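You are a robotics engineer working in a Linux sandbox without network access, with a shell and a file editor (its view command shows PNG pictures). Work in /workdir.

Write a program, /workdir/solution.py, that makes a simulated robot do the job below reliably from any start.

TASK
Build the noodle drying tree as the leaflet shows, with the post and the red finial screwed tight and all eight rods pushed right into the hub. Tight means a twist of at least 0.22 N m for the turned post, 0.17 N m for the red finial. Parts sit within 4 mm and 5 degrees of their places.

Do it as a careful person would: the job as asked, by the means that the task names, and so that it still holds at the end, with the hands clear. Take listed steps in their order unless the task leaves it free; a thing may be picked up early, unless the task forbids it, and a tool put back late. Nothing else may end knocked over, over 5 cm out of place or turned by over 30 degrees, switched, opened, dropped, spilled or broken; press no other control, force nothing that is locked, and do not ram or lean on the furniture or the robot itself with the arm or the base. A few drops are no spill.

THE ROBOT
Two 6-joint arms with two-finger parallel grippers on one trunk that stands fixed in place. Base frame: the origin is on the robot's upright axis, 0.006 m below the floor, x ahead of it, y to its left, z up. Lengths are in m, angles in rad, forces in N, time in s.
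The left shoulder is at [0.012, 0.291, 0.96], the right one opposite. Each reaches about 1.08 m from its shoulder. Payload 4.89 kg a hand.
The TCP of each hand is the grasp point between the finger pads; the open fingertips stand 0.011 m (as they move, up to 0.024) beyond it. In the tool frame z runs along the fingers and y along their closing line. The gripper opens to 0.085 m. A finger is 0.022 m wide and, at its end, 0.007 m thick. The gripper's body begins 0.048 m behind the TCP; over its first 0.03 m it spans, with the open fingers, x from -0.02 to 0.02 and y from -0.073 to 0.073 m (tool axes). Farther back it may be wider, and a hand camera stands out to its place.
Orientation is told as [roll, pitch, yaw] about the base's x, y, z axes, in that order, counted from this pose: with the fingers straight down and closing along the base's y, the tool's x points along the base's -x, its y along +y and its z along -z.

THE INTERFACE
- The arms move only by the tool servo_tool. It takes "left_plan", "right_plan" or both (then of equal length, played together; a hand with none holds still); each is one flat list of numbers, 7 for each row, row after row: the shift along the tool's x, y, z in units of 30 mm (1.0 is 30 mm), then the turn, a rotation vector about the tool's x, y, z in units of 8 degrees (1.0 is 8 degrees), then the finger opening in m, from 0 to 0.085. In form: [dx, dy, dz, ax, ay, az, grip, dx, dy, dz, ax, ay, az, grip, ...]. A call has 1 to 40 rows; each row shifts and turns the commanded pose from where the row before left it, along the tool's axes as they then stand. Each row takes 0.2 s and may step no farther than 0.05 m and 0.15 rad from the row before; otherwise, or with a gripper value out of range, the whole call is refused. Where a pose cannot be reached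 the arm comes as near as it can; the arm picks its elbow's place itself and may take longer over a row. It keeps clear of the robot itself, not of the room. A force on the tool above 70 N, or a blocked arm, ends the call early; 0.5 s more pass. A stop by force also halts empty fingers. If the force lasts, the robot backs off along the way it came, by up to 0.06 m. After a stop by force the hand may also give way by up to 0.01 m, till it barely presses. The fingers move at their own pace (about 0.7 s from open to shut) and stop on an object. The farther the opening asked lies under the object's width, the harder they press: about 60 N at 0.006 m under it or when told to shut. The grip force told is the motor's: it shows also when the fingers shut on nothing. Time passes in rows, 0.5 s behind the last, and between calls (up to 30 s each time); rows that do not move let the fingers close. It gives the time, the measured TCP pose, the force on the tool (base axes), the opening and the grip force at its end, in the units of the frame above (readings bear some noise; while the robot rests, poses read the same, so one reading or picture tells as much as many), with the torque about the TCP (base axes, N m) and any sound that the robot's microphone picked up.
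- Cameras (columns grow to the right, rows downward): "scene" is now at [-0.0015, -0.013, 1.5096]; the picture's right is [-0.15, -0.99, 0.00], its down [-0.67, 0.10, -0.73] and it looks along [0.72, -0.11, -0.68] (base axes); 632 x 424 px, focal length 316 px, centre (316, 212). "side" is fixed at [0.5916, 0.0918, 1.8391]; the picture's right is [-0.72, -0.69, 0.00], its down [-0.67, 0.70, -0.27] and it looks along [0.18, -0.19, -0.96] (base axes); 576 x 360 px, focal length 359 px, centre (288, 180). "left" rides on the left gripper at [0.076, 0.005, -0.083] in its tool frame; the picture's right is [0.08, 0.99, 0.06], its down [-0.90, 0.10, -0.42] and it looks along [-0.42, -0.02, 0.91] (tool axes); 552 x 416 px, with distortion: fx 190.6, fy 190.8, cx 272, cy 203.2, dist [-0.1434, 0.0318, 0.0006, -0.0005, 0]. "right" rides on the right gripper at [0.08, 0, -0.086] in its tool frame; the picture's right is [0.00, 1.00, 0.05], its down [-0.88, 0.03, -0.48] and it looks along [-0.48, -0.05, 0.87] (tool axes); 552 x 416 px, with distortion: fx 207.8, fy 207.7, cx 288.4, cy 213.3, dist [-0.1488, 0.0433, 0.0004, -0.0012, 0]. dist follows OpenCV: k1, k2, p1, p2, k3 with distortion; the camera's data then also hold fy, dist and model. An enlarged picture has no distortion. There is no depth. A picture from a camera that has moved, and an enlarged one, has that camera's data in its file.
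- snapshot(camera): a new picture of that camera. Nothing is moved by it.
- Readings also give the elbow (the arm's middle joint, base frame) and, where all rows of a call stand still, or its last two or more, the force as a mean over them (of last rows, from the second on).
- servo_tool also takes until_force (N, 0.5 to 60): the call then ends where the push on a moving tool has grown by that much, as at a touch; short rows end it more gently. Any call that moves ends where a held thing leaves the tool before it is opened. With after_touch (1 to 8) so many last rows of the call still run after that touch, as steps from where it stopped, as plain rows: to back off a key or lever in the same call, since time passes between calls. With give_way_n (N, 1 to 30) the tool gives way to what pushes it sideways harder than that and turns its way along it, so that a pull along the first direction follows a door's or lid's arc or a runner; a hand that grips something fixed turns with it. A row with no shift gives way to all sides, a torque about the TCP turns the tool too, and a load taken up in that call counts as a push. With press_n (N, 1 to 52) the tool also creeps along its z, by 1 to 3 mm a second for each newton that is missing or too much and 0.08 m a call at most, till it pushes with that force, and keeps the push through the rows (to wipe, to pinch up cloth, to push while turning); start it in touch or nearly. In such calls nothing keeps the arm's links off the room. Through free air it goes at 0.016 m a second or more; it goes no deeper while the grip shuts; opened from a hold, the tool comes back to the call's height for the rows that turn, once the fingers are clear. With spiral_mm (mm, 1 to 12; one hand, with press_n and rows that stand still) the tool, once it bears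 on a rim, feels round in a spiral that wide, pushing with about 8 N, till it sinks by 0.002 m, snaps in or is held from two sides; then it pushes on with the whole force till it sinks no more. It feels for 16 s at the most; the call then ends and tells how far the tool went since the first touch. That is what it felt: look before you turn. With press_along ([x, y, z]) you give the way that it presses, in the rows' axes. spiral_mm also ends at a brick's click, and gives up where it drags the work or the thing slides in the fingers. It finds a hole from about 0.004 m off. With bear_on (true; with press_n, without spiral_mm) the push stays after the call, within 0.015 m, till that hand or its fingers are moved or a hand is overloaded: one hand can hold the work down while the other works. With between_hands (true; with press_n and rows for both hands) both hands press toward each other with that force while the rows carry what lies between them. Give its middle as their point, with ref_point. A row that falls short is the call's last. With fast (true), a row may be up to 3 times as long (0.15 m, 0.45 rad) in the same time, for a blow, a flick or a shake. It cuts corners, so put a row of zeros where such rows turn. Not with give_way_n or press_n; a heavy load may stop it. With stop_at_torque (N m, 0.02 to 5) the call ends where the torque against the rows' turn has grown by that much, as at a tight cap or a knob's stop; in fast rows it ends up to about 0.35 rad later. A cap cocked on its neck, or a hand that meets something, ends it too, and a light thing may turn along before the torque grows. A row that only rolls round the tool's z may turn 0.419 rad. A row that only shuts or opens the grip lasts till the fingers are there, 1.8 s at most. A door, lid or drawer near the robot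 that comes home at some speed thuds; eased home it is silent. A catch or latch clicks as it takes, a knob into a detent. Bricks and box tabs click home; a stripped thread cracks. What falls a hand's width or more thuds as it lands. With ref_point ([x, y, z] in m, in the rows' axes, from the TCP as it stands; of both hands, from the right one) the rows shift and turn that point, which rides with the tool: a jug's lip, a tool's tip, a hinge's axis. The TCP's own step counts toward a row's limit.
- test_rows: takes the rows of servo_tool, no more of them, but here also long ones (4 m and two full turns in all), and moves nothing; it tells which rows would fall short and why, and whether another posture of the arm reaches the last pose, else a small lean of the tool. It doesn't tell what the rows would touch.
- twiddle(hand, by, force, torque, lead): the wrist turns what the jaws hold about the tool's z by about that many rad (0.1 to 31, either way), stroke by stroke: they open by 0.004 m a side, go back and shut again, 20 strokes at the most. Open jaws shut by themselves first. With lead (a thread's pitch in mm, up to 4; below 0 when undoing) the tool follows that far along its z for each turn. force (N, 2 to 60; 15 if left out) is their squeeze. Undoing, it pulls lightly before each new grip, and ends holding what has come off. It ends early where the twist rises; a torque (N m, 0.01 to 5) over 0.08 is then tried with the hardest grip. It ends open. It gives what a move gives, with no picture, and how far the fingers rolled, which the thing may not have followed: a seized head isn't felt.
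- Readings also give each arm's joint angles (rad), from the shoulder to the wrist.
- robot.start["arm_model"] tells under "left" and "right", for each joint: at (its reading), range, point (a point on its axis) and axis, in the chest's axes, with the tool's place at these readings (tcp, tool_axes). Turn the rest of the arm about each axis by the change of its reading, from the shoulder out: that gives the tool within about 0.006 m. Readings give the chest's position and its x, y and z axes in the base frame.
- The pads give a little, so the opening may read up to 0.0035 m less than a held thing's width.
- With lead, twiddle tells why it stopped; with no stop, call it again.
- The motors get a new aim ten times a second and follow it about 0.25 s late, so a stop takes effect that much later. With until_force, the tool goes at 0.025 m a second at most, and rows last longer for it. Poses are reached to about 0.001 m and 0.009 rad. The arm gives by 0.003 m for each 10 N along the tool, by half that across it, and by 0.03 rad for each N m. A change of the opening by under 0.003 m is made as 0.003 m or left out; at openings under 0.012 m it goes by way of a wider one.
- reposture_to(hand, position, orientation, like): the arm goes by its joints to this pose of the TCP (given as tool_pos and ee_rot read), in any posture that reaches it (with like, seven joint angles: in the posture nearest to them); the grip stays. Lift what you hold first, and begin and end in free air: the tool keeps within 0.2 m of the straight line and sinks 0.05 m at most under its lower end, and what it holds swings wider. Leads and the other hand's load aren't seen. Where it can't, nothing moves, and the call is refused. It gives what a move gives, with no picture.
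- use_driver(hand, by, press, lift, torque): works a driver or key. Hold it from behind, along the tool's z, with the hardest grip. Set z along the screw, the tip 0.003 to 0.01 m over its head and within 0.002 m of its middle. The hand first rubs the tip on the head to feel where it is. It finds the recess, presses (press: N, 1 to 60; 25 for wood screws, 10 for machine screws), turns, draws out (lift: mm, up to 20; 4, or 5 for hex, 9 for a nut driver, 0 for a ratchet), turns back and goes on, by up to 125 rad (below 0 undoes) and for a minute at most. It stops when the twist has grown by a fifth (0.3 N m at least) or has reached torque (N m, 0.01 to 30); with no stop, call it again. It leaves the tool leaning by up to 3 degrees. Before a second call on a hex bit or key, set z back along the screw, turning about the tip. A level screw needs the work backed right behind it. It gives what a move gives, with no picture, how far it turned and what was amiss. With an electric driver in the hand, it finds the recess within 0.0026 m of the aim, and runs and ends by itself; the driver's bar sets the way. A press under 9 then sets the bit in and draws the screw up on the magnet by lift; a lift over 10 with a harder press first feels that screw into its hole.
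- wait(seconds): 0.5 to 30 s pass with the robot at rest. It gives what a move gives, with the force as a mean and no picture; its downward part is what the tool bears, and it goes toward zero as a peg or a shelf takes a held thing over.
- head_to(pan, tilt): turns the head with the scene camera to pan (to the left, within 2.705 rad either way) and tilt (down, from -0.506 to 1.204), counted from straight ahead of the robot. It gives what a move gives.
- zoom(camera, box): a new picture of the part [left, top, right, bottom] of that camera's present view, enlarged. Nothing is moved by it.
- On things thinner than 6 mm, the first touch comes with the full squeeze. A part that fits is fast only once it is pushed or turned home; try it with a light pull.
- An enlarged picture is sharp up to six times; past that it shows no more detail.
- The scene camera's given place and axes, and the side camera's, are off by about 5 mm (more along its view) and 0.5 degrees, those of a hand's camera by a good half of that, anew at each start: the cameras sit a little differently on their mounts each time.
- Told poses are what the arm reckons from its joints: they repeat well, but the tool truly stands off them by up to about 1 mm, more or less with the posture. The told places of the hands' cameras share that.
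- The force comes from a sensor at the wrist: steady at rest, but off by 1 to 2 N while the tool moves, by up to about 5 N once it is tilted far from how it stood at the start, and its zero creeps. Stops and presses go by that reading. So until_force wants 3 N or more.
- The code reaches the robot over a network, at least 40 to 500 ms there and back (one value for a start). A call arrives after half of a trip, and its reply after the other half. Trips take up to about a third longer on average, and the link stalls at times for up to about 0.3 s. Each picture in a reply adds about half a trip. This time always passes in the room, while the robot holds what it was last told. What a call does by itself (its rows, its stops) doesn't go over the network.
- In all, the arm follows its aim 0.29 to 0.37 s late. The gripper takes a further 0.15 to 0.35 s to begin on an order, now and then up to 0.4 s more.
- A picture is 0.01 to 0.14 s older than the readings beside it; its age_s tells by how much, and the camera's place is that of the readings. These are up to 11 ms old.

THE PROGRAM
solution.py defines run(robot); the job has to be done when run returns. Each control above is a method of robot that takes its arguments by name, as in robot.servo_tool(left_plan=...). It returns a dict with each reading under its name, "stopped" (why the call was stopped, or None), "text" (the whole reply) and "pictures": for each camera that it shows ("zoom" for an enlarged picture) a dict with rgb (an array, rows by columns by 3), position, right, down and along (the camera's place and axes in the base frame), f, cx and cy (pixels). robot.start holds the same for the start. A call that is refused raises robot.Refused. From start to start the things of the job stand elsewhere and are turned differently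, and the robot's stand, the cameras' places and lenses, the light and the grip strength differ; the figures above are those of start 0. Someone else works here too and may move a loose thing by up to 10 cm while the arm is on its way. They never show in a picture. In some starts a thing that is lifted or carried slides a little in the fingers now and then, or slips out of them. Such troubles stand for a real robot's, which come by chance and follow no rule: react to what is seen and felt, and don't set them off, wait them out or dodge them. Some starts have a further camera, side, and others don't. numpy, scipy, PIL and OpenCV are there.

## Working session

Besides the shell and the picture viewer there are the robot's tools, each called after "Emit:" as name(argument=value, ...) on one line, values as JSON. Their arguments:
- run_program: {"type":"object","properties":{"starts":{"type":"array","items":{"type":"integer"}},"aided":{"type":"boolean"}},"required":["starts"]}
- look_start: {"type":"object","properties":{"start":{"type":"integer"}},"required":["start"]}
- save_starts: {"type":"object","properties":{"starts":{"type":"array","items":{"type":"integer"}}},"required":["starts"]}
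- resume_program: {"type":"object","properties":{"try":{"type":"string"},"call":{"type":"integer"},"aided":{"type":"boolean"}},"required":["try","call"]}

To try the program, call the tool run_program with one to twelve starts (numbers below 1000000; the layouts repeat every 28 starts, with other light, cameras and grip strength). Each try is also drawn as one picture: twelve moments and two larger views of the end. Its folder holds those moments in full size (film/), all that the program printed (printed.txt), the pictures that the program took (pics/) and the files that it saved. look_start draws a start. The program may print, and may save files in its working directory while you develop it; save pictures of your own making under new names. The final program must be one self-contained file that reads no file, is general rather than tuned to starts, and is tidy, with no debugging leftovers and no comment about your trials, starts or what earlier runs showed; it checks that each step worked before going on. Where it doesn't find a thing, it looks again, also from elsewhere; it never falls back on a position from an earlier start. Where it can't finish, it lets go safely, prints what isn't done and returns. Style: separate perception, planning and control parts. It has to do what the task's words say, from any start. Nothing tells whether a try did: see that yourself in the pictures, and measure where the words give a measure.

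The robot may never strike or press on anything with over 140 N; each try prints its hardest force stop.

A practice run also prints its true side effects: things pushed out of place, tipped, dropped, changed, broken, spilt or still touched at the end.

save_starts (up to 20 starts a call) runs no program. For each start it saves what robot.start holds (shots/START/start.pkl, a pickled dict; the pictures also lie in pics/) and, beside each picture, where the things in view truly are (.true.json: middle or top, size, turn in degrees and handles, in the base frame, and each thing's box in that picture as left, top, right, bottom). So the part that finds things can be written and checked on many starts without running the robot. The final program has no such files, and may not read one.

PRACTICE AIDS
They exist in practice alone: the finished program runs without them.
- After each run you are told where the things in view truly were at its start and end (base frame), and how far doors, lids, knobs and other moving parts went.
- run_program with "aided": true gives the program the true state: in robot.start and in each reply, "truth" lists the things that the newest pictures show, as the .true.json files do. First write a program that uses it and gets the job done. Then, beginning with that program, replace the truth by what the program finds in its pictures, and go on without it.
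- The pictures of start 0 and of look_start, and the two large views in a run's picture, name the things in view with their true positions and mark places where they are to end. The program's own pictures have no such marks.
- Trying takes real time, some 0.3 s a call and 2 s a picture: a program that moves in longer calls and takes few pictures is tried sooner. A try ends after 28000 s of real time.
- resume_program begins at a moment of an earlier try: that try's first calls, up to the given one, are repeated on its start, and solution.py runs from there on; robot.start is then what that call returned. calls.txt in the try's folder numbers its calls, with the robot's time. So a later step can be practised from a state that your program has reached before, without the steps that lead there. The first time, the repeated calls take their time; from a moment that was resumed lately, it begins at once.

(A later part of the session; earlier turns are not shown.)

```bash
cd /workdir && cat src/30_kin* src/32_plan*
```

```text
# ======================================================================================
# Planning
# ======================================================================================

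class Arm:
    """Kinematics of one arm, in its elbow-up, wrist-out posture.

    A posture is six joint angles. The right arm is reckoned as the mirror image of the left.
    """

    REAL_JOINTS = [0, 1, 3, 4, 5, 6]

    def __init__(self, hand, model, chest):
        self.mirror = np.diag([1.0, 1.0 if hand == "left" else -1.0, 1.0, 1.0])
        point = np.array(model["point"])
        across = unit(model["axis"][1])
        self.base = point[0] + chest
        self.upper, self.fore = (norm(np.cross(point[b] - point[a], across)) for a, b in ((1, 3), (3, 4)))
        self.offset = abs((point[5] - point[0]) @ across)
        self.wrist = abs((point[6] - point[5]) @ unit(model["axis"][5]))
        self.tool = abs((model["tcp"] - point[5]) @ unit(model["axis"][6]))
        self.low, self.high = np.array(model["range"])[self.REAL_JOINTS].T + [[0.06], [-0.06]]
        self.low[4], self.high[4] = 0.3, np.pi - 0.3

    def links(self, q):
        """Shoulder, elbow and both wrist points, then the arm plane's normal, wrist axis and tool axis."""
        out = heading(-q[..., 0])
        across = np.cross(UP, out)

        def in_plane(from_upright):
            return np.sin(from_upright)[..., None] * out + np.cos(from_upright)[..., None] * UP

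        flip = np.diag(self.mirror)[:3]
        shoulder = self.base * flip - self.offset * across
        elbow = shoulder + self.upper * in_plane(q[..., 1])
        first = elbow + self.fore * in_plane(q[..., 1] + q[..., 2])
        wrist_axis = in_plane(q[..., 1] + q[..., 2] - q[..., 3] + np.pi / 2)
        tool_axis = np.sin(q[..., 4:5]) * np.cross(across, wrist_axis) - np.cos(q[..., 4:5]) * across
        second = first + self.wrist * wrist_axis
        return [v * flip for v in (shoulder, elbow, first, second, across, wrist_axis, tool_axis)]

    def forward(self, q):
        *_, second, _, wrist_axis, z = self.links(q)
        side = np.cross(z, wrist_axis) * self.mirror[1, 1]
        return frame(second + self.tool * z, z, np.sin(q[..., 5:]) * side - np.cos(q[..., 5:]) * wrist_axis)

    def solve(self, pose, strict=True):
        """Postures for tool poses. Where there is none: NaN if strict, else the nearest, whatever the limits."""
        pose = self.mirror @ motion(-self.base) @ pose @ self.mirror
        z = axis(pose)
        second = place(pose) - self.tool * z
        with np.errstate(invalid="ignore"):
            swing = bearing(second) + np.arcsin(self.offset / norm(second[..., :2]))
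            out = heading(swing)
            across = np.cross(UP, out)
            wrist_axis = unit(np.cross(z, across))
            first = second - self.wrist * wrist_axis
            ahead, above = np.sum(first * out, -1), first[..., 2]
            stretch = (ahead ** 2 + above ** 2 - self.upper ** 2 - self.fore ** 2) / (2 * self.upper * self.fore)
            bend = np.arccos(np.clip(stretch, -1, 1))
            lift = np.arctan2(ahead, above) - np.arctan2(self.fore * np.sin(bend),
                                                         self.upper + self.fore * np.cos(bend))
            pitch = lift + bend - np.arctan2(-wrist_axis[..., 2], np.sum(wrist_axis * out, -1))
            yaw = np.arccos(np.clip(-np.sum(z * across, -1), -1, 1))
            roll = np.arctan2(-np.sum(wrist_axis * axis(pose, 1), -1), -np.sum(wrist_axis * axis(pose, 0), -1))
            q = np.stack([-swing, lift, bend, pitch, yaw, roll], -1)
            possible = np.all((q >= self.low) & (q <= self.high), -1) & (np.abs(stretch) < 1)
            return np.where(possible[..., None], q, np.nan) if strict else q

    def balls(self, q):
        """Balls that stand in for the upper arm, the forearm and the wrist."""
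        shoulder, elbow, first, second, across, *_ = self.links(q)
        aside = self.offset * across
        chain = [(shoulder + share * (elbow - shoulder), 0.07) for share in (0.6, 0.8, 1)]
        chain += [(elbow + aside + share * (first - elbow), 0.055) for share in np.linspace(0, 1, 7)]
        chain += [(first + aside / 2, 0.045)] + [(first + share * (second - first), 0.048) for share in (-0.2, 0.4, 1)]
        return np.stack([np.concatenate([centre, np.full_like(centre[..., :1], r)], -1) for centre, r in chain], -2)


def fingertip(opening):
    """How far the fingertips stand beyond the TCP; they swing on links 0.057 m long."""
    return np.sqrt(0.057 ** 2 - (opening / 2 - 0.006) ** 2) - 0.033


def gripper_balls(opening, camera=(0.088, 0, -0.102)):
    """Balls that stand in for the gripper and its camera, in the tool frame."""
    y, tip = np.asarray(opening) / 2, fingertip(opening)
    finger = [(x, y + 0.0037, tip - 0.0042, 0.004) for x in (-0.0065, 0, 0.0065)]
    finger += [(x, y + 0.0052, tip - back, 0.0055) for x in (-0.006, 0.006) for back in (0.012, 0.021, 0.031)]
    finger += [(x, y + 0.009, tip - 0.044, 0.009) for x in (-0.007, 0.007)]
    finger += [(0, y + 0.019, tip - 0.054, 0.014), (0, 0.044 + 0.35 * y, -0.068, 0.018)]
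    balls = finger + [(x, -side, z, r) for x, side, z, r in finger]
    balls += [(0, -0.018, -0.069, 0.022), (0.008, 0, -0.072, 0.02), (0, 0.018, -0.069, 0.022)]
    balls += [(-0.048, 0, -0.118, 0.025), (0.055, 0, -0.12, 0.018), (*camera, 0.027)]
    balls += [(0, 0, -0.108, 0.041), (0, 0, -0.15, 0.043), (0, 0, -0.195, 0.045)]
    return np.stack([np.stack(np.broadcast_arrays(y, *ball)[1:], -1) for ball in balls], -2)


Grasps = namedtuple("Grasps", "pose width cost")  # tool poses in the part's frame
Grip = namedtuple("Grip", "hand pose width cost")  # one chosen grasp
Leg = namedtuple("Leg", "start end narrow")  # from one posture to another, each joint moving evenly
Socket = namedtuple("Socket", "base pose depth")  # a part goes in along its -z, by `depth`, to this pose on `base`

PLAY = 0.011  # how much wider than a part the fingers open
WIDE_PLAY = 0.035  # and how much wider while the camera looks at it
STANDOFF = 0.05  # how far before a grasp the hand stops to look
HOPELESS = 25.0  # a plan that costs this much would touch something
HANDOVER_COST = 12.0
FIRST_STROKE = 0.9  # the turn that starts a thread
TURNED_OVER = motion(turn=np.pi * X)


def spins(count):
    return motion(turn=np.linspace(0, 2 * np.pi, count, endpoint=False)[:, None] * UP)


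def backed(pose, distance=STANDOFF):
    return pose @ motion(-distance * UP)


def lifted(pose):
    return motion(0.03 * UP) @ backed(pose, 0.003)


def swung(pose, angles, centre):
    """A pose turned about the upright line through a centre."""
    return motion(turn=np.asarray(angles)[..., None] * UP, about=centre) @ pose


def symmetries(shape, count):
    """Turns that leave a part as good as it was."""
    return np.concatenate([spins(count), spins(count) @ TURNED_OVER]) if shape.name == "rod" else spins(count)


def approaches(shape, count):
    """Turns about its axis from which a part can be pinched; the hub's boss lines itself up in the jaws."""
    if shape.kind.sides == 8:
        return np.concatenate([spins(8) @ motion(turn=skew * UP) for skew in (0, -0.14, 0.14)]), np.repeat([0, 4, 4], 8)
    return symmetries(shape, count), 0


@lru_cache(maxsize=None)
def grasps_of(shape):
    """All pinches across a part's axis, from one side of it, that keep the gripper off the part."""
    height, slant, side, depth = combinations(shape.level(shape.kind.pinches), np.radians(np.arange(0, 181, 7.5)),
                                              (-1, 1), (0.004, 0.0065, 0.009, 0.014))
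    width = 2 * shape.radius_at(height)
    forward = np.sin(slant)[:, None] * X - np.cos(slant)[:, None] * UP
    pose = frame(height[:, None] * UP - (fingertip(width) - depth)[:, None] * forward, forward,
                 np.cross(side[:, None] * Y, forward))
    free = np.ones(len(pose), bool)
    for distance, play in ((0, 0.007), (0.012, PLAY), (0.025, PLAY)):
        balls = moved(backed(pose, distance), gripper_balls(width + play))
        free &= np.all(shape.distance(balls[..., :3]) - balls[..., 3] > 0.0014 + 0.1 * balls[..., 3], 1)
    balls = moved(pose, gripper_balls(width))
    free &= np.all(shape.distance(balls[..., :3]) - balls[..., 3] > -0.001, 1)
    cost = (2.75 * ramp(depth, 0.011, 0) + 0.3 * ramp(depth, 0.015, 0) + 3 * ramp(shape.half - height, 0.009, 0)
            + 15 * np.abs(height * np.sin(slant)))
    return Grasps(pose[free], width[free], cost[free])


def cheapest(costs, extra):
    """The index and total of the least of `costs` plus `extra`, which is reckoned only where it can matter."""
    order = np.argsort(costs, axis=None)
    best = None, np.inf
    for start in range(0, np.isfinite(costs).sum(), 300):
        batch = np.unravel_index(order[start:min(start + 300, np.isfinite(costs).sum())], costs.shape)
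        if costs[batch][0] >= min(best[1], 2 * HOPELESS):
            break
        totals = costs[batch] + extra(*batch)
        if totals.min() < best[1]:
            best = tuple(index[totals.argmin()] for index in batch), totals.min()
    return best


class Planner:
    """Chooses grasps and ways by their cost: awkward postures and nearness to things cost, contact is hopeless."""

    def __init__(self, rig, table, parts):
        self.rig, self.table, self.parts = rig, table, parts
        self.shunned = []  # tool poses at which something has just gone wrong

    def strain(self, hand, poses):
        """The cost of the arm's postures; infinite out of reach."""
        q = self.rig.arms[hand].solve(poses)
        tilt = np.arccos(np.clip(-poses[..., 2, 2], -1, 1))
        cost = (4 * ramp(q[..., 2], 0.65, 0.15) ** 2 + ramp(np.abs(q[..., 5]), 2.6, 3.0)
                + 1.5 * tilt ** 2 + 6 * ramp(tilt, 1.0, 1.6))
        for pose in self.shunned:
            cost = cost + 3 * np.all(np.abs(poses - pose) < (0.25, 0.25, 0.25, 0.012), (-1, -2))
        return np.where(q[..., 2] > 0.15, cost, np.inf)

    def crowding(self, hand, poses, opening, ignore=(), margin=0.003):
        """The cost of how near the arm, and what it holds, come to other things."""
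        opening = np.broadcast_to(opening, poses.shape[:-2])
        balls = [self.rig.balls(hand, poses, opening)]
        balls += [moved(poses @ part.pose, part.shape.balls) for part in self.parts
                  if part.carrier == hand and part not in ignore]
        balls = np.nan_to_num(np.concatenate(balls, -2))
        centres, radii = balls[..., :3], balls[..., 3]
        distance = self.table.distance(centres)
        for part in self.parts:
            if part not in ignore and part.carrier != hand and (part.carrier or not part.lost):
                pose = part.where(self.rig.tools)
                near = np.abs(centres - place(pose)).max(-1) < part.shape.extent + 1.5 * radii + np.max(margin)
                distance[near] = np.minimum(distance[near], part.shape.distance(apply(inverse(pose), centres[near])))
        other = self.rig.balls(OTHER[hand])
        gap, nearest = cKDTree(other[:, :3]).query(centres, distance_upper_bound=0.2)
        distance = np.minimum(distance, gap - other[nearest % len(other), 3])
        squeeze = np.max(1 - (distance - radii) / (margin + 0.45 * radii), -1).clip(0, 4)
        return 4 * squeeze ** 2 + 60 * np.maximum(squeeze - 0.75, 0)

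    def mounting(self, hand, shape, grasps, sockets, count=24):
        """For each grasp: the least cost of putting the part into a socket, that socket and the tool's pose."""
        homes = np.array([socket.base.where(self.rig.tools) @ socket.pose for socket in sockets])
        poses = homes[:, None] @ symmetries(shape, count) @ grasps.pose[:, None, None]
        stages = [motion(share * (sockets[0].depth + 0.025) * axis(homes))[:, None] @ poses for share in (0, 0.5, 1)]
        mouths = place(homes) - shape.half * axis(homes)
        cost = (np.maximum(self.strain(hand, poses), self.strain(hand, stages[-1]))
                + self.blindness(hand, poses, mouths[:, None]))
        if shape.name in THREADS:
            stages.append(swung(poses, -FIRST_STROKE, mouths[0]))
            cost = cost + self.swing_strain(hand, poses, -FIRST_STROKE, mouths[0])
        shortlist = np.argsort(cost.reshape(len(cost), -1), 1)[:, :count // 3]
        index = (np.arange(len(cost))[:, None], *np.unravel_index(shortlist, cost.shape[1:]))
        cost, ok = cost[index], np.isfinite(cost[index])
        held = [part for part in self.parts if part.carrier in HANDS]
        opening = np.broadcast_to(grasps.width[:, None] + PLAY, ok.shape)[ok]
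        with self.rig.imagined_home(OTHER[hand]):
            cost[ok] += np.max([self.crowding(hand, stage[index][ok], opening, held) for stage in stages], 0)
        best = np.arange(len(cost)), cost.argmin(1)
        return cost[best], index[1][best], poses[index][best]

    def blindness(self, hand, poses, spots):
        """The cost of working at spots that lie far from the hand's camera, or behind the gripper."""
        eye = place(self.rig.mounts[hand])
        sight = np.einsum("...ji,...j->...i", poses[..., :3, :3], spots - place(poses)) - eye
        passing = eye[2] + sight[..., 2] * eye[0] / np.maximum(-sight[..., 0], 0.01)
        return 20 * (norm(sight) - 0.1) + 8 * ramp(passing, 0.025, 0.0)

    def swing_strain(self, hand, poses, angle, centre):
        """The worst strain while poses turn about an upright line; infinite where the wrist would have to unwind."""
        way = np.array([swung(poses, share * angle, centre) for share in np.linspace(0, 1, 3 + int(abs(angle) / 0.8))])
        jumps = np.abs(np.diff(self.rig.arms[hand].solve(way)[..., 5], axis=0)).max(0) > 2
        return np.where(jumps, np.inf, self.strain(hand, way).max(0))

    def pick(self, part, sockets, hands=HANDS):
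        """The best grip on a lying part, minding that it is to go into one of the sockets."""
        grasps, (turns, skew_cost) = grasps_of(part.shape), approaches(part.shape, 72)
        local = turns @ grasps.pose[:, None]
        poses = part.pose @ local
        best = Grip(None, None, None, np.inf)
        for hand in hands:
            cost = np.maximum(self.strain(hand, poses), self.strain(hand, lifted(poses)))
            usable = np.isfinite(cost).any(1)
            if not usable.any():
                continue
            onward = self.mounting(hand, part.shape, Grasps(*(field[usable] for field in grasps)), sockets)[0]
            cost[usable] += (grasps.cost[usable] + np.minimum(onward, HANDOVER_COST))[:, None] + skew_cost

            def crowding(i, j):
                stages = [(poses[i, j], 0), (poses[i, j], PLAY), (backed(poses[i, j], 0.025), PLAY),
                          (backed(poses[i, j]), WIDE_PLAY), (lifted(poses[i, j]), 0)]
                return np.max([self.crowding(hand, stage, grasps.width[i] + play, [part]) for stage, play in stages], 0)

            with self.rig.imagined_home(OTHER[hand]):
                index, total = cheapest(np.where(cost < best.cost, cost, np.inf), crowding)
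            if total < best.cost:
                best = Grip(hand, local[index], grasps.width[index[0]], total)
        return best

    def handover(self, part, sockets):
        """Where the hand that holds a part should offer it, and the other hand's grip on it."""
        giver, taker = part.carrier, OTHER[part.carrier]
        grasps, (turns, skew_cost) = grasps_of(part.shape), approaches(part.shape, 12)
        onward = self.mounting(taker, part.shape, grasps, sockets)[0]
        local = motion(turn=bearing(axis(inverse(part.pose), 1)) * UP * (part.shape.kind.sides > 8)) @ turns
        local = local @ grasps.pose[:, None]
        holding = moved(inverse(part.pose), gripper_balls(self.rig.opening(giver) + PLAY))
        taking = moved(local, gripper_balls(grasps.width + PLAY)[:, None])
        gap = np.min([np.min(norm(taking[..., :3] - ball[:3]) - 1.25 * (taking[..., 3] + ball[3]), -1)
                      for ball in holding], 0)
        spread = np.arccos(np.clip(axis(local) @ axis(inverse(part.pose)), -1, 1))
        cost = (grasps.cost + np.minimum(onward, HANDOVER_COST + 3))[:, None] + skew_cost + 2 * ramp(gap, 0.01, 0)
        cost = np.where(gap > 0.001, cost + 3 * ramp(spread, 1.6, 3), np.inf)
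        i, j = np.unravel_index(np.argsort(cost, axis=None)[:40], cost.shape)

        front = np.arange(0.6, 0.9, 0.02)[:, None] * X
        spot = front[np.argmax(self.table.margin(front) > 0.13)] + (self.table.height + 0.22) * UP
        tilt, toward, roll = combinations(np.radians([15, 30, 45, 60, 75]), *[np.radians(np.arange(0, 360, 20))] * 2)
        attitudes = motion(turn=tilt[:, None] * heading(toward)) @ frame(np.zeros(3), -UP, heading(roll))
        spots = spot + np.array([(0, 0, 0), (-0.08, 0, 0.16)])
        offers = (motion(spots)[:, None] @ attitudes @ motion(-place(part.pose))).reshape(-1, 4, 4)
        takes = offers[:, None] @ part.pose @ local[i, j]
        total = self.strain(giver, offers)[:, None] + self.strain(taker, takes) + cost[i, j]

        def crowding(offer, take):
            first = self.rig.balls(giver, offers[offer], np.full(len(offer), 0.04))
            second = self.rig.balls(taker, takes[offer, take], grasps.width[i[take]])
            first, second = first[:, first[0, :, 3] > 0.03, None], second[:, None, second[0, :, 3] > 0.02]
            between = np.min(norm(first[..., :3] - second[..., :3]) - first[..., 3] - second[..., 3], (1, 2))
            with self.rig.imagined_home(taker):
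                giving = self.crowding(giver, offers[offer], 0.04, margin=0.03)
            with self.rig.imagined_home(giver):
                receiving = self.crowding(taker, takes[offer, take], 0.04, [part], 0.03)
            return (giving + receiving + HOPELESS * ramp(between, 0.05, 0.01) ** 2
                    + 0.2 * self.strain(giver, backed(offers[offer])) + 0.2 * self.strain(taker, backed(takes[offer, take])))

        index, total = cheapest(total, crowding)
        if total > HOPELESS + HANDOVER_COST:
            raise Trouble(f"the {part.shape.name} cannot be passed to the other hand")
        offer, take = index
        return offers[offer], Grip(taker, local[i[take], j[take]], grasps.width[i[take]], total)

    def turning(self, part, angles, centre):
        """The best grip on a mounted part for turning it about the tree by one of the angles, and that angle.

        Earlier angles are preferred; so are upright, wide grips on a thread, and level ones far out on a rod.
        """
        grasps, turns = grasps_of(part.shape), symmetries(part.shape, 24)
        local = turns @ grasps.pose[:, None]
        poses = part.where(self.rig.tools) @ local
        grasp, turn = np.nonzero(poses[..., 2, 2] < -0.45)
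        poses, best = poses[grasp, turn], (Grip(None, None, None, np.inf), 0.0)
        if part.shape.name in THREADS:
            weakness = 8 * norm(poses[:, :2, 2]) + 5 * ramp(grasps.width[grasp], 0.03, 0.018)
        else:
            weakness = 8 * np.abs(poses[:, 2, 1]) + 3 * ramp(norm((place(poses) - centre)[:, :2]), 0.18, 0.08)
        for hand, (rank, angle) in itertools.product(HANDS, enumerate(angles)):
            cost = (self.swing_strain(hand, poses, angle, centre) + 0.3 * self.strain(hand, backed(poses, 0.035))
                    + grasps.cost[grasp] + 0.7 * rank + weakness)

            def crowding(i):
                opening = grasps.width[grasp[i]] + PLAY
                riders = [other for other in self.parts if other.carrier is not None]
                way = swung(poses[i], np.linspace(0.25, 1, 4)[:, None] * angle, centre)
                return np.maximum(self.crowding(hand, poses[i], opening, [part]),
                                  self.crowding(hand, way, opening, riders).max(0))

            with self.rig.imagined_home(OTHER[hand]):
                index, total = cheapest(np.where(cost < best[0].cost, cost, np.inf), crowding)
            if total < best[0].cost:
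                best = Grip(hand, local[grasp[index], turn[index]], grasps.width[grasp[index]], total), angle
        return best

    def laying(self, part):
        """The tool's pose for laying a held part down on a free spot of the table."""
        hand, shape = part.carrier, part.shape
        spots = self.table.grid[::10, ::10].reshape(-1, 3)
        room = np.minimum(self.table.margin(spots) - 0.05, self.table.space[::10, ::10, 0].ravel())
        for other in self.parts:
            if other.carrier is None and not other.lost:
                room = np.minimum(room, other.shape.distance(apply(inverse(other.pose), spots + 0.015 * UP)))
        spots = spots[room > min(shape.extent + 0.02, room.max() - 0.01)]
        rests = [rest for rest in shape.kind.rests if shape.name != "rod" or rest[1] < 10]
        lying = np.concatenate([poses[::max(1, len(poses) // 12)] for poses in resting_poses(shape, rests)])
        tools = (lying[:, None] @ symmetries(shape, 24) @ inverse(part.pose)).reshape(-1, 4, 4)
        poses = motion(spots)[:, None] @ tools[np.argsort(tools[:, 2, 2])[:60]]
        cost = self.strain(hand, poses) + 3 * norm(place(poses) - place(self.rig.tools[hand]))
        index, _ = cheapest(cost, lambda i, j: self.crowding(hand, poses[i, j], self.rig.opening(hand) + PLAY, [part]))
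        if index is None:
            raise Trouble(f"there is no spot to lay the {shape.name} down")
        return poses[index]

    def vantage(self, hand, near, target):
        """A pose of the hand, turned like `near` and not far from it, from which its camera sees a part well."""
        shifts = np.stack(combinations((-0.04, 0, 0.04, 0.08), (-0.04, 0, 0.04), (0, -0.04, -0.08)), -1)
        poses, pose = near @ motion(shifts), target.where(self.rig.tools)
        seen = []
        for tool in poses:
            view = self.rig.preview(hand, **{hand: tool})
            eye = apply(inverse(pose), view.eye)
            shown = view.shows(apply(pose, target.shape.outline(eye, 40)[0]), target)
            seen.append(shown.sum() / max(len(shown), 1) * ramp(norm(eye), 0.07, 0.11))
        cost = self.strain(hand, poses) + self.crowding(hand, poses, self.rig.opening(hand), margin=0.02)
        return poses[np.argmin(cost + 12 * norm(shifts) - 6 * np.minimum(seen, 0.85))]

    def in_sight(self, part, tool):
        """A pose of the hand that holds a part, raised if only then the scene camera sees one of the part's ends."""
        poses, ends = motion(np.outer((0, 0.03, 0.05), UP)) @ tool, np.outer((-1, 1), part.shape.half * UP)
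        seen = [self.rig.preview("scene", **{part.carrier: pose}).shows(apply(pose @ part.pose, ends), part).any()
                for pose in poses]
        return poses[np.argmax(seen & np.isfinite(self.strain(part.carrier, poses)))]

    def lookout(self, hand, spot, target, roll):
        """A pose above all clutter from which the hand's camera sees a spot of the table and a target."""
        outward = unit((spot - self.rig.arms[hand].base) * (1, 1, 0))
        nearer, extra = combinations(np.arange(0, 0.7, 0.03), (0, 0.3, -0.3))
        eyes = spot * (1, 1, 0) - nearer[:, None] * outward + max(self.table.height + 0.49, spot[2] + 0.35) * UP
        right = heading(bearing(outward) + np.pi / 2 + (roll + extra) * self.rig.arms[hand].mirror[1, 1])
        poses = frame(eyes, (spot + target) / 2 - eyes, right) @ motion(turn=-0.3 * X) @ inverse(self.rig.mounts[hand])
        return poses[np.argmax(self.strain(hand, poses) < 3.5)]

    def route(self, hand, goal):
        """The legs that lead the hand through free air to a goal.

        The legs of the shortest way through a set of waypoints are checked, and made dearer, till that way stays.
        """
        rig, arm, ends = self.rig, self.rig.arms[hand], np.array([self.rig.tools[hand], goal])
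        inward = bearing(arm.base - place(ends))
        shifts = [up * (UP + 0.1 * heading(inward)) for up in (0.05, 0.13, 0.26)]
        shifts += [up * UP + (0.05 + 0.3 * up) * heading(inward + turn)
                   for up in (0.02, 0.13, 0.26) for turn in np.arange(5) * 0.4 * np.pi]
        nodes = arm.solve(np.concatenate([ends, backed(ends, 0.06), backed(ends, 0.16), *(motion(shifts) @ ends),
                                          [rig.homes[hand]]]))
        nodes[0] = rig.posture(hand)
        if np.isnan(nodes[1, 0]):
            raise Trouble("a pose is out of reach")
        nodes = nodes[~np.isnan(nodes[:, 0])]
        spots, opening = place(arm.forward(nodes)), max(rig.opening(hand), rig.asked[hand])
        costs = 0.5 + 4 * norm(spots[:, None] - spots) + 0.5 * np.abs(nodes[:, None] - nodes).max(-1)
        worst = {}
        while True:
            order, previous = [1], dijkstra(costs, indices=0, return_predecessors=True)[1]
            while order[0]:
                order.insert(0, previous[order[0]])
            legs = [tuple(sorted(leg)) for leg in zip(order, order[1:])]
            if all(leg in worst for leg in legs):
                if max(worst[leg] for leg in legs) > 2: note("route", hand, order, np.array([worst[leg] for leg in legs]), len(worst))  #DBG
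                return [Leg(nodes[a], nodes[b], worst[leg] > 5) for a, b, leg in zip(order, order[1:], legs)]
            for a, b in set(legs) - set(worst):
                poses = sweep(arm, nodes[a], nodes[b], 0.4)
                away = norm(place(poses)[:, None] - place(ends)).min(1, keepdims=True)
                crowding = self.crowding(hand, poses, opening, margin=np.minimum(0.004 + 0.3 * away, 0.04))
                costs[a, b] = costs[b, a] = costs[a, b] + 0.5 * crowding.sum() + crowding.max()
                worst[a, b] = crowding.max()


def sweep(arm, start, end, pace=1.0):
    """Tool poses from one posture to another, without the first, at most `pace` times a row's limit apart."""
    coarse = arm.forward(np.linspace(start, end, 13))
    steps = inverse(coarse[:-1]) @ coarse[1:]
    count = 12 * max(norm(place(steps)).max() / 0.044, norm(turn_of(steps)).max() / 0.135) / pace
    return arm.forward(np.linspace(start, end, int(count) + 2)[1:])


def lined_up(tool, held, home):
    """The tool's pose that brings the axis and middle of a held part onto those of its home."""
    way = axis(held) * np.sign(axis(held) @ axis(home))
    return motion(place(home) - place(held), turn_between(way, axis(home)), place(held)) @ tool
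```

```bash
cd /workdir && cat src/40_rig* src/50_bench*
```

```text
# ======================================================================================
# Control
# ======================================================================================

class Rig:
    """The robot: its readings, its moves and its cameras."""

    def __init__(self, robot, parts):
        self.robot, self.parts, start = robot, parts, robot.start
        self.arms = {hand: Arm(hand, start["arm_model"][hand], np.array(start["chest position"])) for hand in HANDS}
        self.homes = {hand: frame(self.arms[hand].base * (1, 0.9, 1) + (0.4, 0, 0.25), -UP, -X) for hand in HANDS}
        self.read(start)
        self.aims, self.checks = dict(self.tools), dict.fromkeys(HANDS, 1)
        self.asked = {hand: min(self.opening(hand), 0.085) for hand in HANDS}
        self.lenses = {camera: Lens() for camera in ("scene", *HANDS)}
        self.cameras = {camera: View(start["pictures"][camera], lens) for camera, lens in self.lenses.items()}
        self.mounts = {hand: inverse(self.tools[hand]) @ self.cameras[hand].pose for hand in HANDS}

    def read(self, reply):
        self.reply = reply
        self.tools = {hand: motion(reply[hand + "_tool_pos"],
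                                   Rotation.from_euler("xyz", reply[hand + "_ee_rot"]).as_rotvec())
                      @ frame(np.zeros(3), -UP, -X) for hand in HANDS}

    def opening(self, hand):
        return self.reply[hand + "_opening"]

    def holds(self, hand):
        """Whether something keeps the fingers from shutting as far as asked."""
        return self.opening(hand) > self.asked[hand] + 0.002

    def force(self, hand):
        return np.array(self.reply[hand + "_ft_force"])

    def twist(self, hand, centre):
        """The torque on the hand about the upright line through a centre."""
        return (self.reply[hand + "_moment"] + np.cross(place(self.tools[hand]) - centre, self.force(hand)))[2]

    def posture(self, hand):
        return self.arms[hand].solve(self.tools[hand], strict=False)

    def balls(self, hand, poses=None, opening=None):
        """Balls that stand in for an arm: as it is now, or with its tool at given poses."""
        if poses is None:
            poses, opening = self.tools[hand], self.opening(hand)
        gripper = gripper_balls(opening, place(backed(self.mounts[hand], 0.02)))
        return np.concatenate([moved(poses, gripper), self.arms[hand].balls(self.arms[hand].solve(poses, False))], -2)

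    @contextmanager
    def imagined_home(self, hand):
        """Lets plans be made as if this hand had gone home already."""
        tools = self.tools
        self.tools = {**tools, hand: self.homes[hand]}
        try:
            yield
        finally:
            self.tools = tools

    def preview(self, camera, **tools):
        """The geometry of a camera's whole picture: now, or with a hand at a given pose."""
        view = copy.copy(self.cameras[camera])
        view.parts, view.tools = self.parts, {**self.tools, **tools}
        view.balls = np.concatenate([self.balls(hand, view.tools[hand], self.opening(hand)) for hand in HANDS])
        if camera in HANDS:
            view.pose = view.tools[camera] @ self.mounts[camera]
        return view

    def look(self, camera, points=None, border=0.012):
        """A new picture: the whole view, or an enlargement that frames the points."""
        view = self.preview(camera)
        if points is None:
            picture = self.robot.snapshot(camera=camera)["pictures"][camera]
        else:
            pixels = view.project(np.reshape(points, (-1, 1, 3)) + border * np.r_[np.eye(3), -np.eye(3)])
            low, high = np.clip([pixels.min((0, 1)), pixels.max((0, 1))], 0, view.size)
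            size = view.size * np.clip(np.max((high - low) / view.size), 1 / 6, 1)
            low = np.clip((low + high - size) / 2, 0, view.size - size)
            picture = self.robot.zoom(camera=camera, box=[int(x) for x in np.r_[low, low + size]])["pictures"]["zoom"]
        return View(picture, view.lens, view.tools, view.balls, view.parts)

    def turn_head(self, pan):
        self.read(self.robot.head_to(pan=pan, tilt=self.reply["head pan, tilt"][1]))
        self.cameras["scene"] = self.look("scene")

    def follow(self, hand, poses, **options):
        """Leads the tool through the poses, one to a row. Returns why it stopped early, or None.

        Rows count from the commanded pose, the aim, which the robot does not tell; it is reckoned along here.
        """
        for chunk in np.array_split(poses, -(-len(poses) // 40)):
            way = np.concatenate([[self.aims[hand]], chunk])
            steps = inverse(way[:-1]) @ chunk
            rows = np.c_[place(steps) / 0.03, turn_of(steps) / np.radians(8), np.full(len(steps), self.asked[hand])]
            try:
                self.read(self.robot.servo_tool(**{hand + "_plan": rows.ravel().tolist()}, **options))
            except self.robot.Refused as refusal:
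                raise Trouble(f"a move of the {hand} hand was refused: {refusal}") from refusal
            stop, self.aims[hand] = self.reply["stopped"], chunk[-1]
            if stop and "row's line" in stop:
                way = np.concatenate([way[:1]] + [line(start, end, 0.0002) for start, end in zip(way, chunk)])
                self.aims[hand] = way[np.argmin(norm(place(way) - place(self.tools[hand])))]
            elif stop or "press_n" in options:
                self.aims[hand], self.checks[hand] = self.tools[hand], 0
            if stop:
                return stop
        return None

    def check_aim(self, hand):
        """In free air the tool scatters round its aim, so the mean of their differences corrects the reckoning."""
        aim, tool = self.aims[hand], self.tools[hand]
        self.checks[hand] = min(self.checks[hand] + 1, 4) if norm(place(tool) - place(aim)) < 0.002 else 1
        self.aims[hand] = motion((place(tool) - place(aim)) / self.checks[hand],
                                 turn_of(tool @ inverse(aim)) / self.checks[hand], place(aim)) @ aim

    def stay(self, hand, rows, **options):
        return self.follow(hand, np.array([self.aims[hand]] * rows), **options)

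    def set_fingers(self, hand, opening):
        self.asked[hand] = float(np.clip(opening, 0, 0.085))
        self.stay(hand, 3)

    def travel(self, hand, legs):
        """Goes through free air from posture to posture; along narrow legs slowly, ready to stop at a touch."""
        for narrow, group in itertools.groupby(legs, lambda leg: leg.narrow):
            ways = [sweep(self.arms[hand], leg.start, leg.end) for leg in group]
            stop = self.follow(hand, np.concatenate([np.concatenate([way, way[-1:]]) for way in ways]),
                               **(dict(until_force=9) if narrow else {}))
            if stop:
                raise Trouble(f"the {hand} hand was stopped on its way: {stop}")
        self.check_aim(hand)

    def slide(self, hand, pose, step=0.015, **options):
        """Goes straight to a pose. Returns why it stopped early, or None."""
        return self.follow(hand, line(self.aims[hand], pose, step), **options)

    def settle(self, hand, pose):
        """Goes gently and straight to a pose in free air."""
        for _ in range(3):
            stop = self.follow(hand, np.concatenate([line(self.aims[hand], pose, 0.008, 0.05), [pose]]))
            if stop:
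                raise Trouble(f"the {hand} hand was stopped on its way: {stop}")
            self.check_aim(hand)
            if self.checks[hand] > 1:
                break

    def swing(self, hand, angle, centre, rise=0.0, step=0.14, **options):
        """Turns the tool about the upright line through a centre while it rises. Returns why it stopped, or None."""
        share = np.r_[np.linspace(0, 1, int(abs(angle) / step) + 2)[1:], 1, 1]
        return self.follow(hand, motion(share[:, None] * rise * UP) @ swung(self.tools[hand], share * angle, centre),
                           **options)


# ======================================================================================
# The job
# ======================================================================================

class Bench:
    """What is known of the work, and the looking that keeps it true."""

    USUAL_TABLE_HEIGHT = 0.75  # a first guess only; the survey measures it

    def __init__(self, rig):
        self.rig, self.parts, self.foot = rig, rig.parts, None
        self.table = Table(self.USUAL_TABLE_HEIGHT)
        self.planner = Planner(rig, self.table, self.parts)
        self.tree_in_doubt = False

    def named(self, name):
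        return [part for part in self.parts if part.shape.name == name]

    def mounted(self):
        return [part for part in self.parts if isinstance(part.carrier, Part)]

    def where(self, part):
        return part.where(self.rig.tools)

    def held(self):
        return [part for part in self.parts if part.carrier in HANDS]

    def free_hand(self, spot):
        """The hand on a spot's side, unless that one holds something."""
        hand = HANDS[int(spot[1] < 0)]
        return OTHER[hand] if any(part.carrier == hand for part in self.held()) else hand

    def go(self, hand, pose):
        self.rig.travel(hand, self.planner.route(hand, pose))

    def go_home(self, *hands):
        for hand in hands:
            if norm(place(self.rig.tools[hand]) - place(self.rig.homes[hand])) > 0.03:
                self.go(hand, self.rig.homes[hand])

    def look_at(self, camera, *parts, border=0.012):
        points = [apply(self.where(part), part.shape.mesh).reshape(-1, 3) for part in parts]
        return self.rig.look(camera, np.concatenate(points), border)

    def survey(self):
        """Calibrates the cameras, finds all parts and maps what else stands on the table."""
        self.parts.clear()
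        self.table.measure(self.rig.cameras["scene"], self.table.height)
        self.go_home(*HANDS)
        self.foot = self.spot_foot()
        overviews = self.calibrate()
        self.parts.append(self.foot)
        size = self.foot.shape.size
        self.table.measure(overviews[-1], self.foot.pose[2, 3] - self.foot.shape.half)
        for name, count in (("post", 1), ("hub", 1), ("finial", 1), ("rod", 8)):
            shape = Shape(name, size)
            for part, _ in itertools.islice(self.search(shape, shape.kind.rests[:1], self.viewpoints()), count):
                self.parts.append(part)
            while len(self.named(name)) < count:
                self.parts.append(Part(shape, self.foot.pose))
                self.find_again(self.parts[-1])
        block, post = Shape("block", size), self.named("post")[0]
        for part, _ in itertools.islice(self.search(block, block.kind.rests, ["scene"], place(post.pose), 0.25), 1):
            self.parts.append(part)
        self.table.map_clutter(overviews, self.parts)
        note("survey", size, self.table.height, [(p.shape.name, place(p.pose)) for p in self.parts[:4]], len(self.parts))  #DBG

    def spot_foot(self):
        """Finds the foot while neither its size nor the table's height is known well."""
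        for pan in (None, 0.0, 0.4, -0.4):
            if pan is not None:
                self.rig.turn_head(pan)
            overview, shape = self.rig.look("scene"), Shape("foot", 1.0)
            self.table.measure(overview, self.table.height)
            for pose in guesses(shape, shape.kind.rests, overview, self.table, place(self.table.pose), 0.8, 3):
                foot = Part(shape, pose)
                view = self.look_at("scene", foot, border=0.04)
                if fit([(foot, view)], [Freedom(foot, [0.02, 0.02, 0], 0, pose, 0.05)], 0.016)[0] > 0.55:
                    return foot
        raise Trouble("the foot was not found")

    def lookouts(self):
        """Brings each hand in turn to three places over the table; yields the hand and the place's number."""
        foot = place(self.foot.pose)
        ahead = unit(foot * (1, 1, 0))
        for hand, aside in zip(HANDS, (np.cross(UP, ahead), np.cross(ahead, UP))):
            stations = ((0.3 * aside, 0.0), (0.15 * aside + 0.15 * ahead, 2.5), (0 * aside, -1.5))
            for number, (offset, roll) in enumerate(stations):
                self.go(hand, self.planner.lookout(hand, foot + offset, foot, roll))
                yield hand, number
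            self.go_home(hand)

    def viewpoints(self):
        """Yields cameras that overlook the table: the scene camera first, then the hands' from several places."""
        self.go_home(*HANDS)
        yield "scene"
        for hand, _ in self.lookouts():
            yield hand

    def calibrate(self):
        """Fits the cameras' mounts and the foot's place and size to pictures of the foot and the finger pads.

        Returns the overviews of the table that were taken on the way.
        """
        rig, foot = self.rig, self.foot
        rig.asked = dict.fromkeys(HANDS, 0.085)
        sightings, pads, overviews, freedoms = [], [], [], []
        for hand, number in self.lookouts():
            view = self.look_at(hand, foot, border=0.02)
            sightings.append((foot, view))
            freedoms.append(Freedom(view, 0.0005, 0.0005, view.pose))
            if number == 0:
                balance_white(view, foot)
                pads += [(Part(Pads, np.eye(4), hand), rig.look(hand, apply(rig.tools[hand], (0, y, -0.005)), 0.02))
                         for y in (-0.044, 0.044)]
            overviews.append(rig.look(hand))
        sightings.append((foot, self.look_at("scene", foot, border=0.03)))
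        balance_white(sightings[-1][1], foot)
        freedoms += [Freedom(foot, 0.02, 0, foot.pose, 0.05), Freedom(rig.lenses["scene"], [0.003, 0.003, 0.009], 0.006)]
        freedoms += [Freedom(rig.lenses[hand], [0.002, 0.002, 0.005], 0.003) for hand in HANDS]
        fit(sightings, freedoms, 0.025)
        matches = fit(sightings + pads, freedoms, 0.004)
        note("calibration", np.array(matches))  #DBG
        if np.sum(~(matches > 0.55)) > 1:
            raise Trouble("the pictures of the foot do not agree")
        self.foot = Part(Shape("foot", norm(axis(foot.pose))), motion(place(foot.pose)))
        return overviews + [rig.look("scene")]

    def search(self, shape, rests, cameras, centre=None, radius=0.8):
        """Yields lying parts of this shape that are not known yet, each with the picture that shows it."""
        def known(pose, view):
            return any(coincide(shape, pose, other, view) for other in self.parts if not other.lost)

        centre = place(self.table.pose) if centre is None else centre
        for camera in cameras:
            overview = self.rig.look(camera)
            poses = (pose for pose in guesses(shape, rests, overview, self.table, centre, radius, 60)
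                     if not known(pose, overview))
            for pose in itertools.islice(poses, 14 if shape.name == "rod" else 3 + len(rests)):
                view = self.look_at(camera, Part(shape, pose), border=0.06)
                for part in recognise(shape, rests, view, self.table, place(pose), 0.05):
                    if not known(part.pose, view):
                        yield part, view

    def find_again(self, part):
        """Looks for a part that is not where it was, and fixes its pose from two sides."""
        part.lost = True
        for found, first in self.search(part.shape, part.shape.kind.rests, self.viewpoints()):
            spot = place(found.pose)
            hand = self.free_hand(spot)
            if first.lens is self.rig.lenses["scene"]:
                self.go(hand, self.planner.lookout(hand, spot + np.sign(spot[1]) * 0.15 * Y, spot, 0.0))
                second = self.look_at(hand, found, border=0.04)
                self.go_home(hand)
            else:
                second = self.look_at("scene", found, border=0.04)
            freedom = Freedom(found, [0.002, 0.002, 0.02], [0.1, 0.1, 0.03], frame(spot, spot - first.eye, X))
            match = fit_widely([(found, first), (found, second)], freedom)
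            note("found again?", part.shape.name, place(found.pose), axis(found.pose), match)  #DBG
            if match > 0.65:
                part.pose, part.carrier, part.lost = found.pose, None, False
                return
        part.lost = part.carrier is None  # a mounted part that lies nowhere else is still on the tree
        raise Trouble(f"the {part.shape.name} was not found")

    def watch_lying(self, hand, part):
        """Measures a part on the table, and its neighbours, with a hand's camera."""
        view, before = self.rig.look(hand), part.pose
        match = fit_widely([(part, view)], lying_freedom(part))
        note("lying", part.shape.name, match, (place(part.pose) - place(before)) * 1000)  #DBG
        if match < 0.55:
            part.lost = True
            raise Trouble(f"the {part.shape.name} is not where it was")

    def held_freedom(self, part, share=1.0):
        """A held part can slide along the pads and pivot between them."""
        return Freedom(part, [0.006 * share, 0.0005, 0.004 * share], [0.012, 0.12 * share, 0.012], motion(0.012 * UP))

    def watch_held(self, part):
        """Measures how a part sits in the hand."""
        hand, before = part.carrier, part.pose
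        for share in (1, 3):
            view = self.look_at(hand, part, border=0.02 * share)
            match = fit_widely([(part, view)], self.held_freedom(part, share))
            note("held", part.shape.name, match, (place(part.pose) - place(before)) * 1000, turn_of(part.pose @ inverse(before)))  #DBG
            if match > 0.45 and self.rig.holds(hand):
                return
            part.pose = before
        raise Trouble(f"the {part.shape.name} is not seen in the {hand} hand")

    def tree_freedoms(self, shift, spin):
        """The tree can slide on the table, and the hub can spin on the post."""
        freedoms = [Freedom(self.foot, [shift, shift, 0.001], 0, self.foot.pose)]
        return freedoms + [Freedom(part, 0, [0, 0, spin]) for part in self.mounted() if part.shape.name == "hub"]

    def watch_tree(self, hand, target=None):
        """Measures the tree, as far as it is built, with a hand's camera. Lifts the hand clear if it has moved."""
        trunk = [self.foot] + [part for part in self.mounted() if part.shape.name in ("post", "hub") or part is target]
        view, before = self.look_at(hand, *trunk), self.foot.pose
        freedoms = self.tree_freedoms(0.004, 0.15)
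        matches = fit([(part, view) for part in trunk], freedoms, 0.01)
        note("tree", np.array(matches), (place(self.foot.pose) - place(before)) * 1000)  #DBG
        if not np.any(matches > 0.6) or norm(place(self.foot.pose) - place(before)) > 0.012:
            for freedom in freedoms:
                freedom.set(np.zeros(7))
            self.tree_in_doubt = True
            self.rig.slide(hand, backed(motion(0.06 * UP) @ self.rig.tools[hand]), until_force=6)
            raise Trouble("the tree is not where it was")

    def watch_joint(self, part, socket):
        """Measures a held part against the part that it is about to go into, from two sides. Returns the match."""
        hand, before = part.carrier, (self.where(part), self.where(socket.base))
        views = [self.look_at(camera, part, socket.base) for camera in (hand, "scene")]
        sightings = [(seen, view) for seen in (part, socket.base) for view in views]
        others = self.tree_freedoms(0.001, 0.03) + [Freedom(views[1], 0.002, 0, views[1].pose)]
        fit(sightings[2:], others, 0.004)
        others = self.tree_freedoms(0.0005, 0.01) + [Freedom(views[1], 0.0005, 0, views[1].pose)]
        fit_widely(sightings[:2], self.held_freedom(part))
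        matches = fit(sightings, [self.held_freedom(part, 0.3)] + others, 0.002)
        note("joint", matches, *[(place(self.where(p)) - place(b)) * 1000 for p, b in zip((part, socket.base), before)], turn_of(self.where(part) @ inverse(before[0])))  #DBG
        return np.nanmin(np.r_[matches[:2], mean_match(matches[:2])])

    def inspect_tree(self):
        """Finds the tree anew, from the head and from above, and measures how each part sits in its seat."""
        self.go_home(*HANDS)
        self.find_foot()
        tree, spot, views = [self.foot] + self.mounted(), place(self.foot.pose) + 0.19 * UP, []
        hubs = [part for part in tree if part.shape.name == "hub"]
        for hand in dict.fromkeys(self.free_hand(side) for side in (Y, -Y)):
            self.rig.asked[hand] = 0.085
            self.go(hand, self.planner.lookout(hand, spot, spot, 0.0))
            for hub in hubs:
                self.find_spin(hub, self.rig.look(hand))
            views.append(self.look_at(hand, *tree))
            self.go_home(hand)
        views.append(self.look_at("scene", *tree))
        freedoms = self.tree_freedoms(0.003, 0.1) + [Freedom(view, 0.0015, 0.003, view.pose) for view in views]
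        matches = fit([(part, view) for part in [self.foot] + hubs for view in views], freedoms, 0.008)
        note("inspect", matches, place(self.foot.pose))  #DBG
        if mean_match(matches) < 0.5:
            raise Trouble("the tree was not found")
        self.tree_in_doubt = False
        freedoms += [self.find_in_seat(part, views) for part in self.mounted()]
        fit([(part, view) for part in tree if not part.lost for view in views], freedoms, 0.002)
        note("offsets", *[f"{p.offset[1] * 1000:.1f}/{p.offset[2] * 1000:.1f}" for p in self.mounted()])  #DBG

    def find_foot(self):
        """Looks round the foot's last place for it."""
        foot, view = self.foot, self.look_at("scene", self.foot, border=0.13)
        view.parts = ()
        for found in recognise(foot.shape, foot.shape.kind.rests, view, self.table, place(foot.pose), 0.15)[:1]:
            foot.pose = motion((*place(found.pose)[:2], self.table.height + foot.shape.half))

    def find_spin(self, hub, view):
        """Finds roughly how far the hub has spun, from the colour of its rods as seen from above."""
        angles = np.radians(np.arange(-180, 180, 1.5))
        score = sum(colour_contrast(rod, view, swung(self.where(rod), angles, place(self.foot.pose)))
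                    for rod in self.named("rod") if rod.carrier is hub)
        hub.pose = swung(hub.pose, angles[np.argmax(score - 0.2 * np.abs(angles))], np.zeros(3))

    def find_in_seat(self, part, views):
        """Fits a mounted part within the play of its seat, or marks it as lost. Returns that play."""
        if part.shape.name == "rod":
            part.pose, pivot = part.seat, part.seat @ motion(part.shape.level(ROD_PIVOT) * UP)
            freedom = Freedom(part, [0.0002, 0.0002, 0.004], [0.02, 0.004, 0], pivot)
        else:
            freedom = Freedom(part, 0.0001, 0)
        match = fit_widely([(part, view) for view in views], freedom)
        if match < 0.8: note("seat", part.shape.name, match, part.offset * 1000)  #DBG
        part.lost = match < 0.35
        if part.lost:
            freedom.set(np.zeros(7))
        return freedom
```

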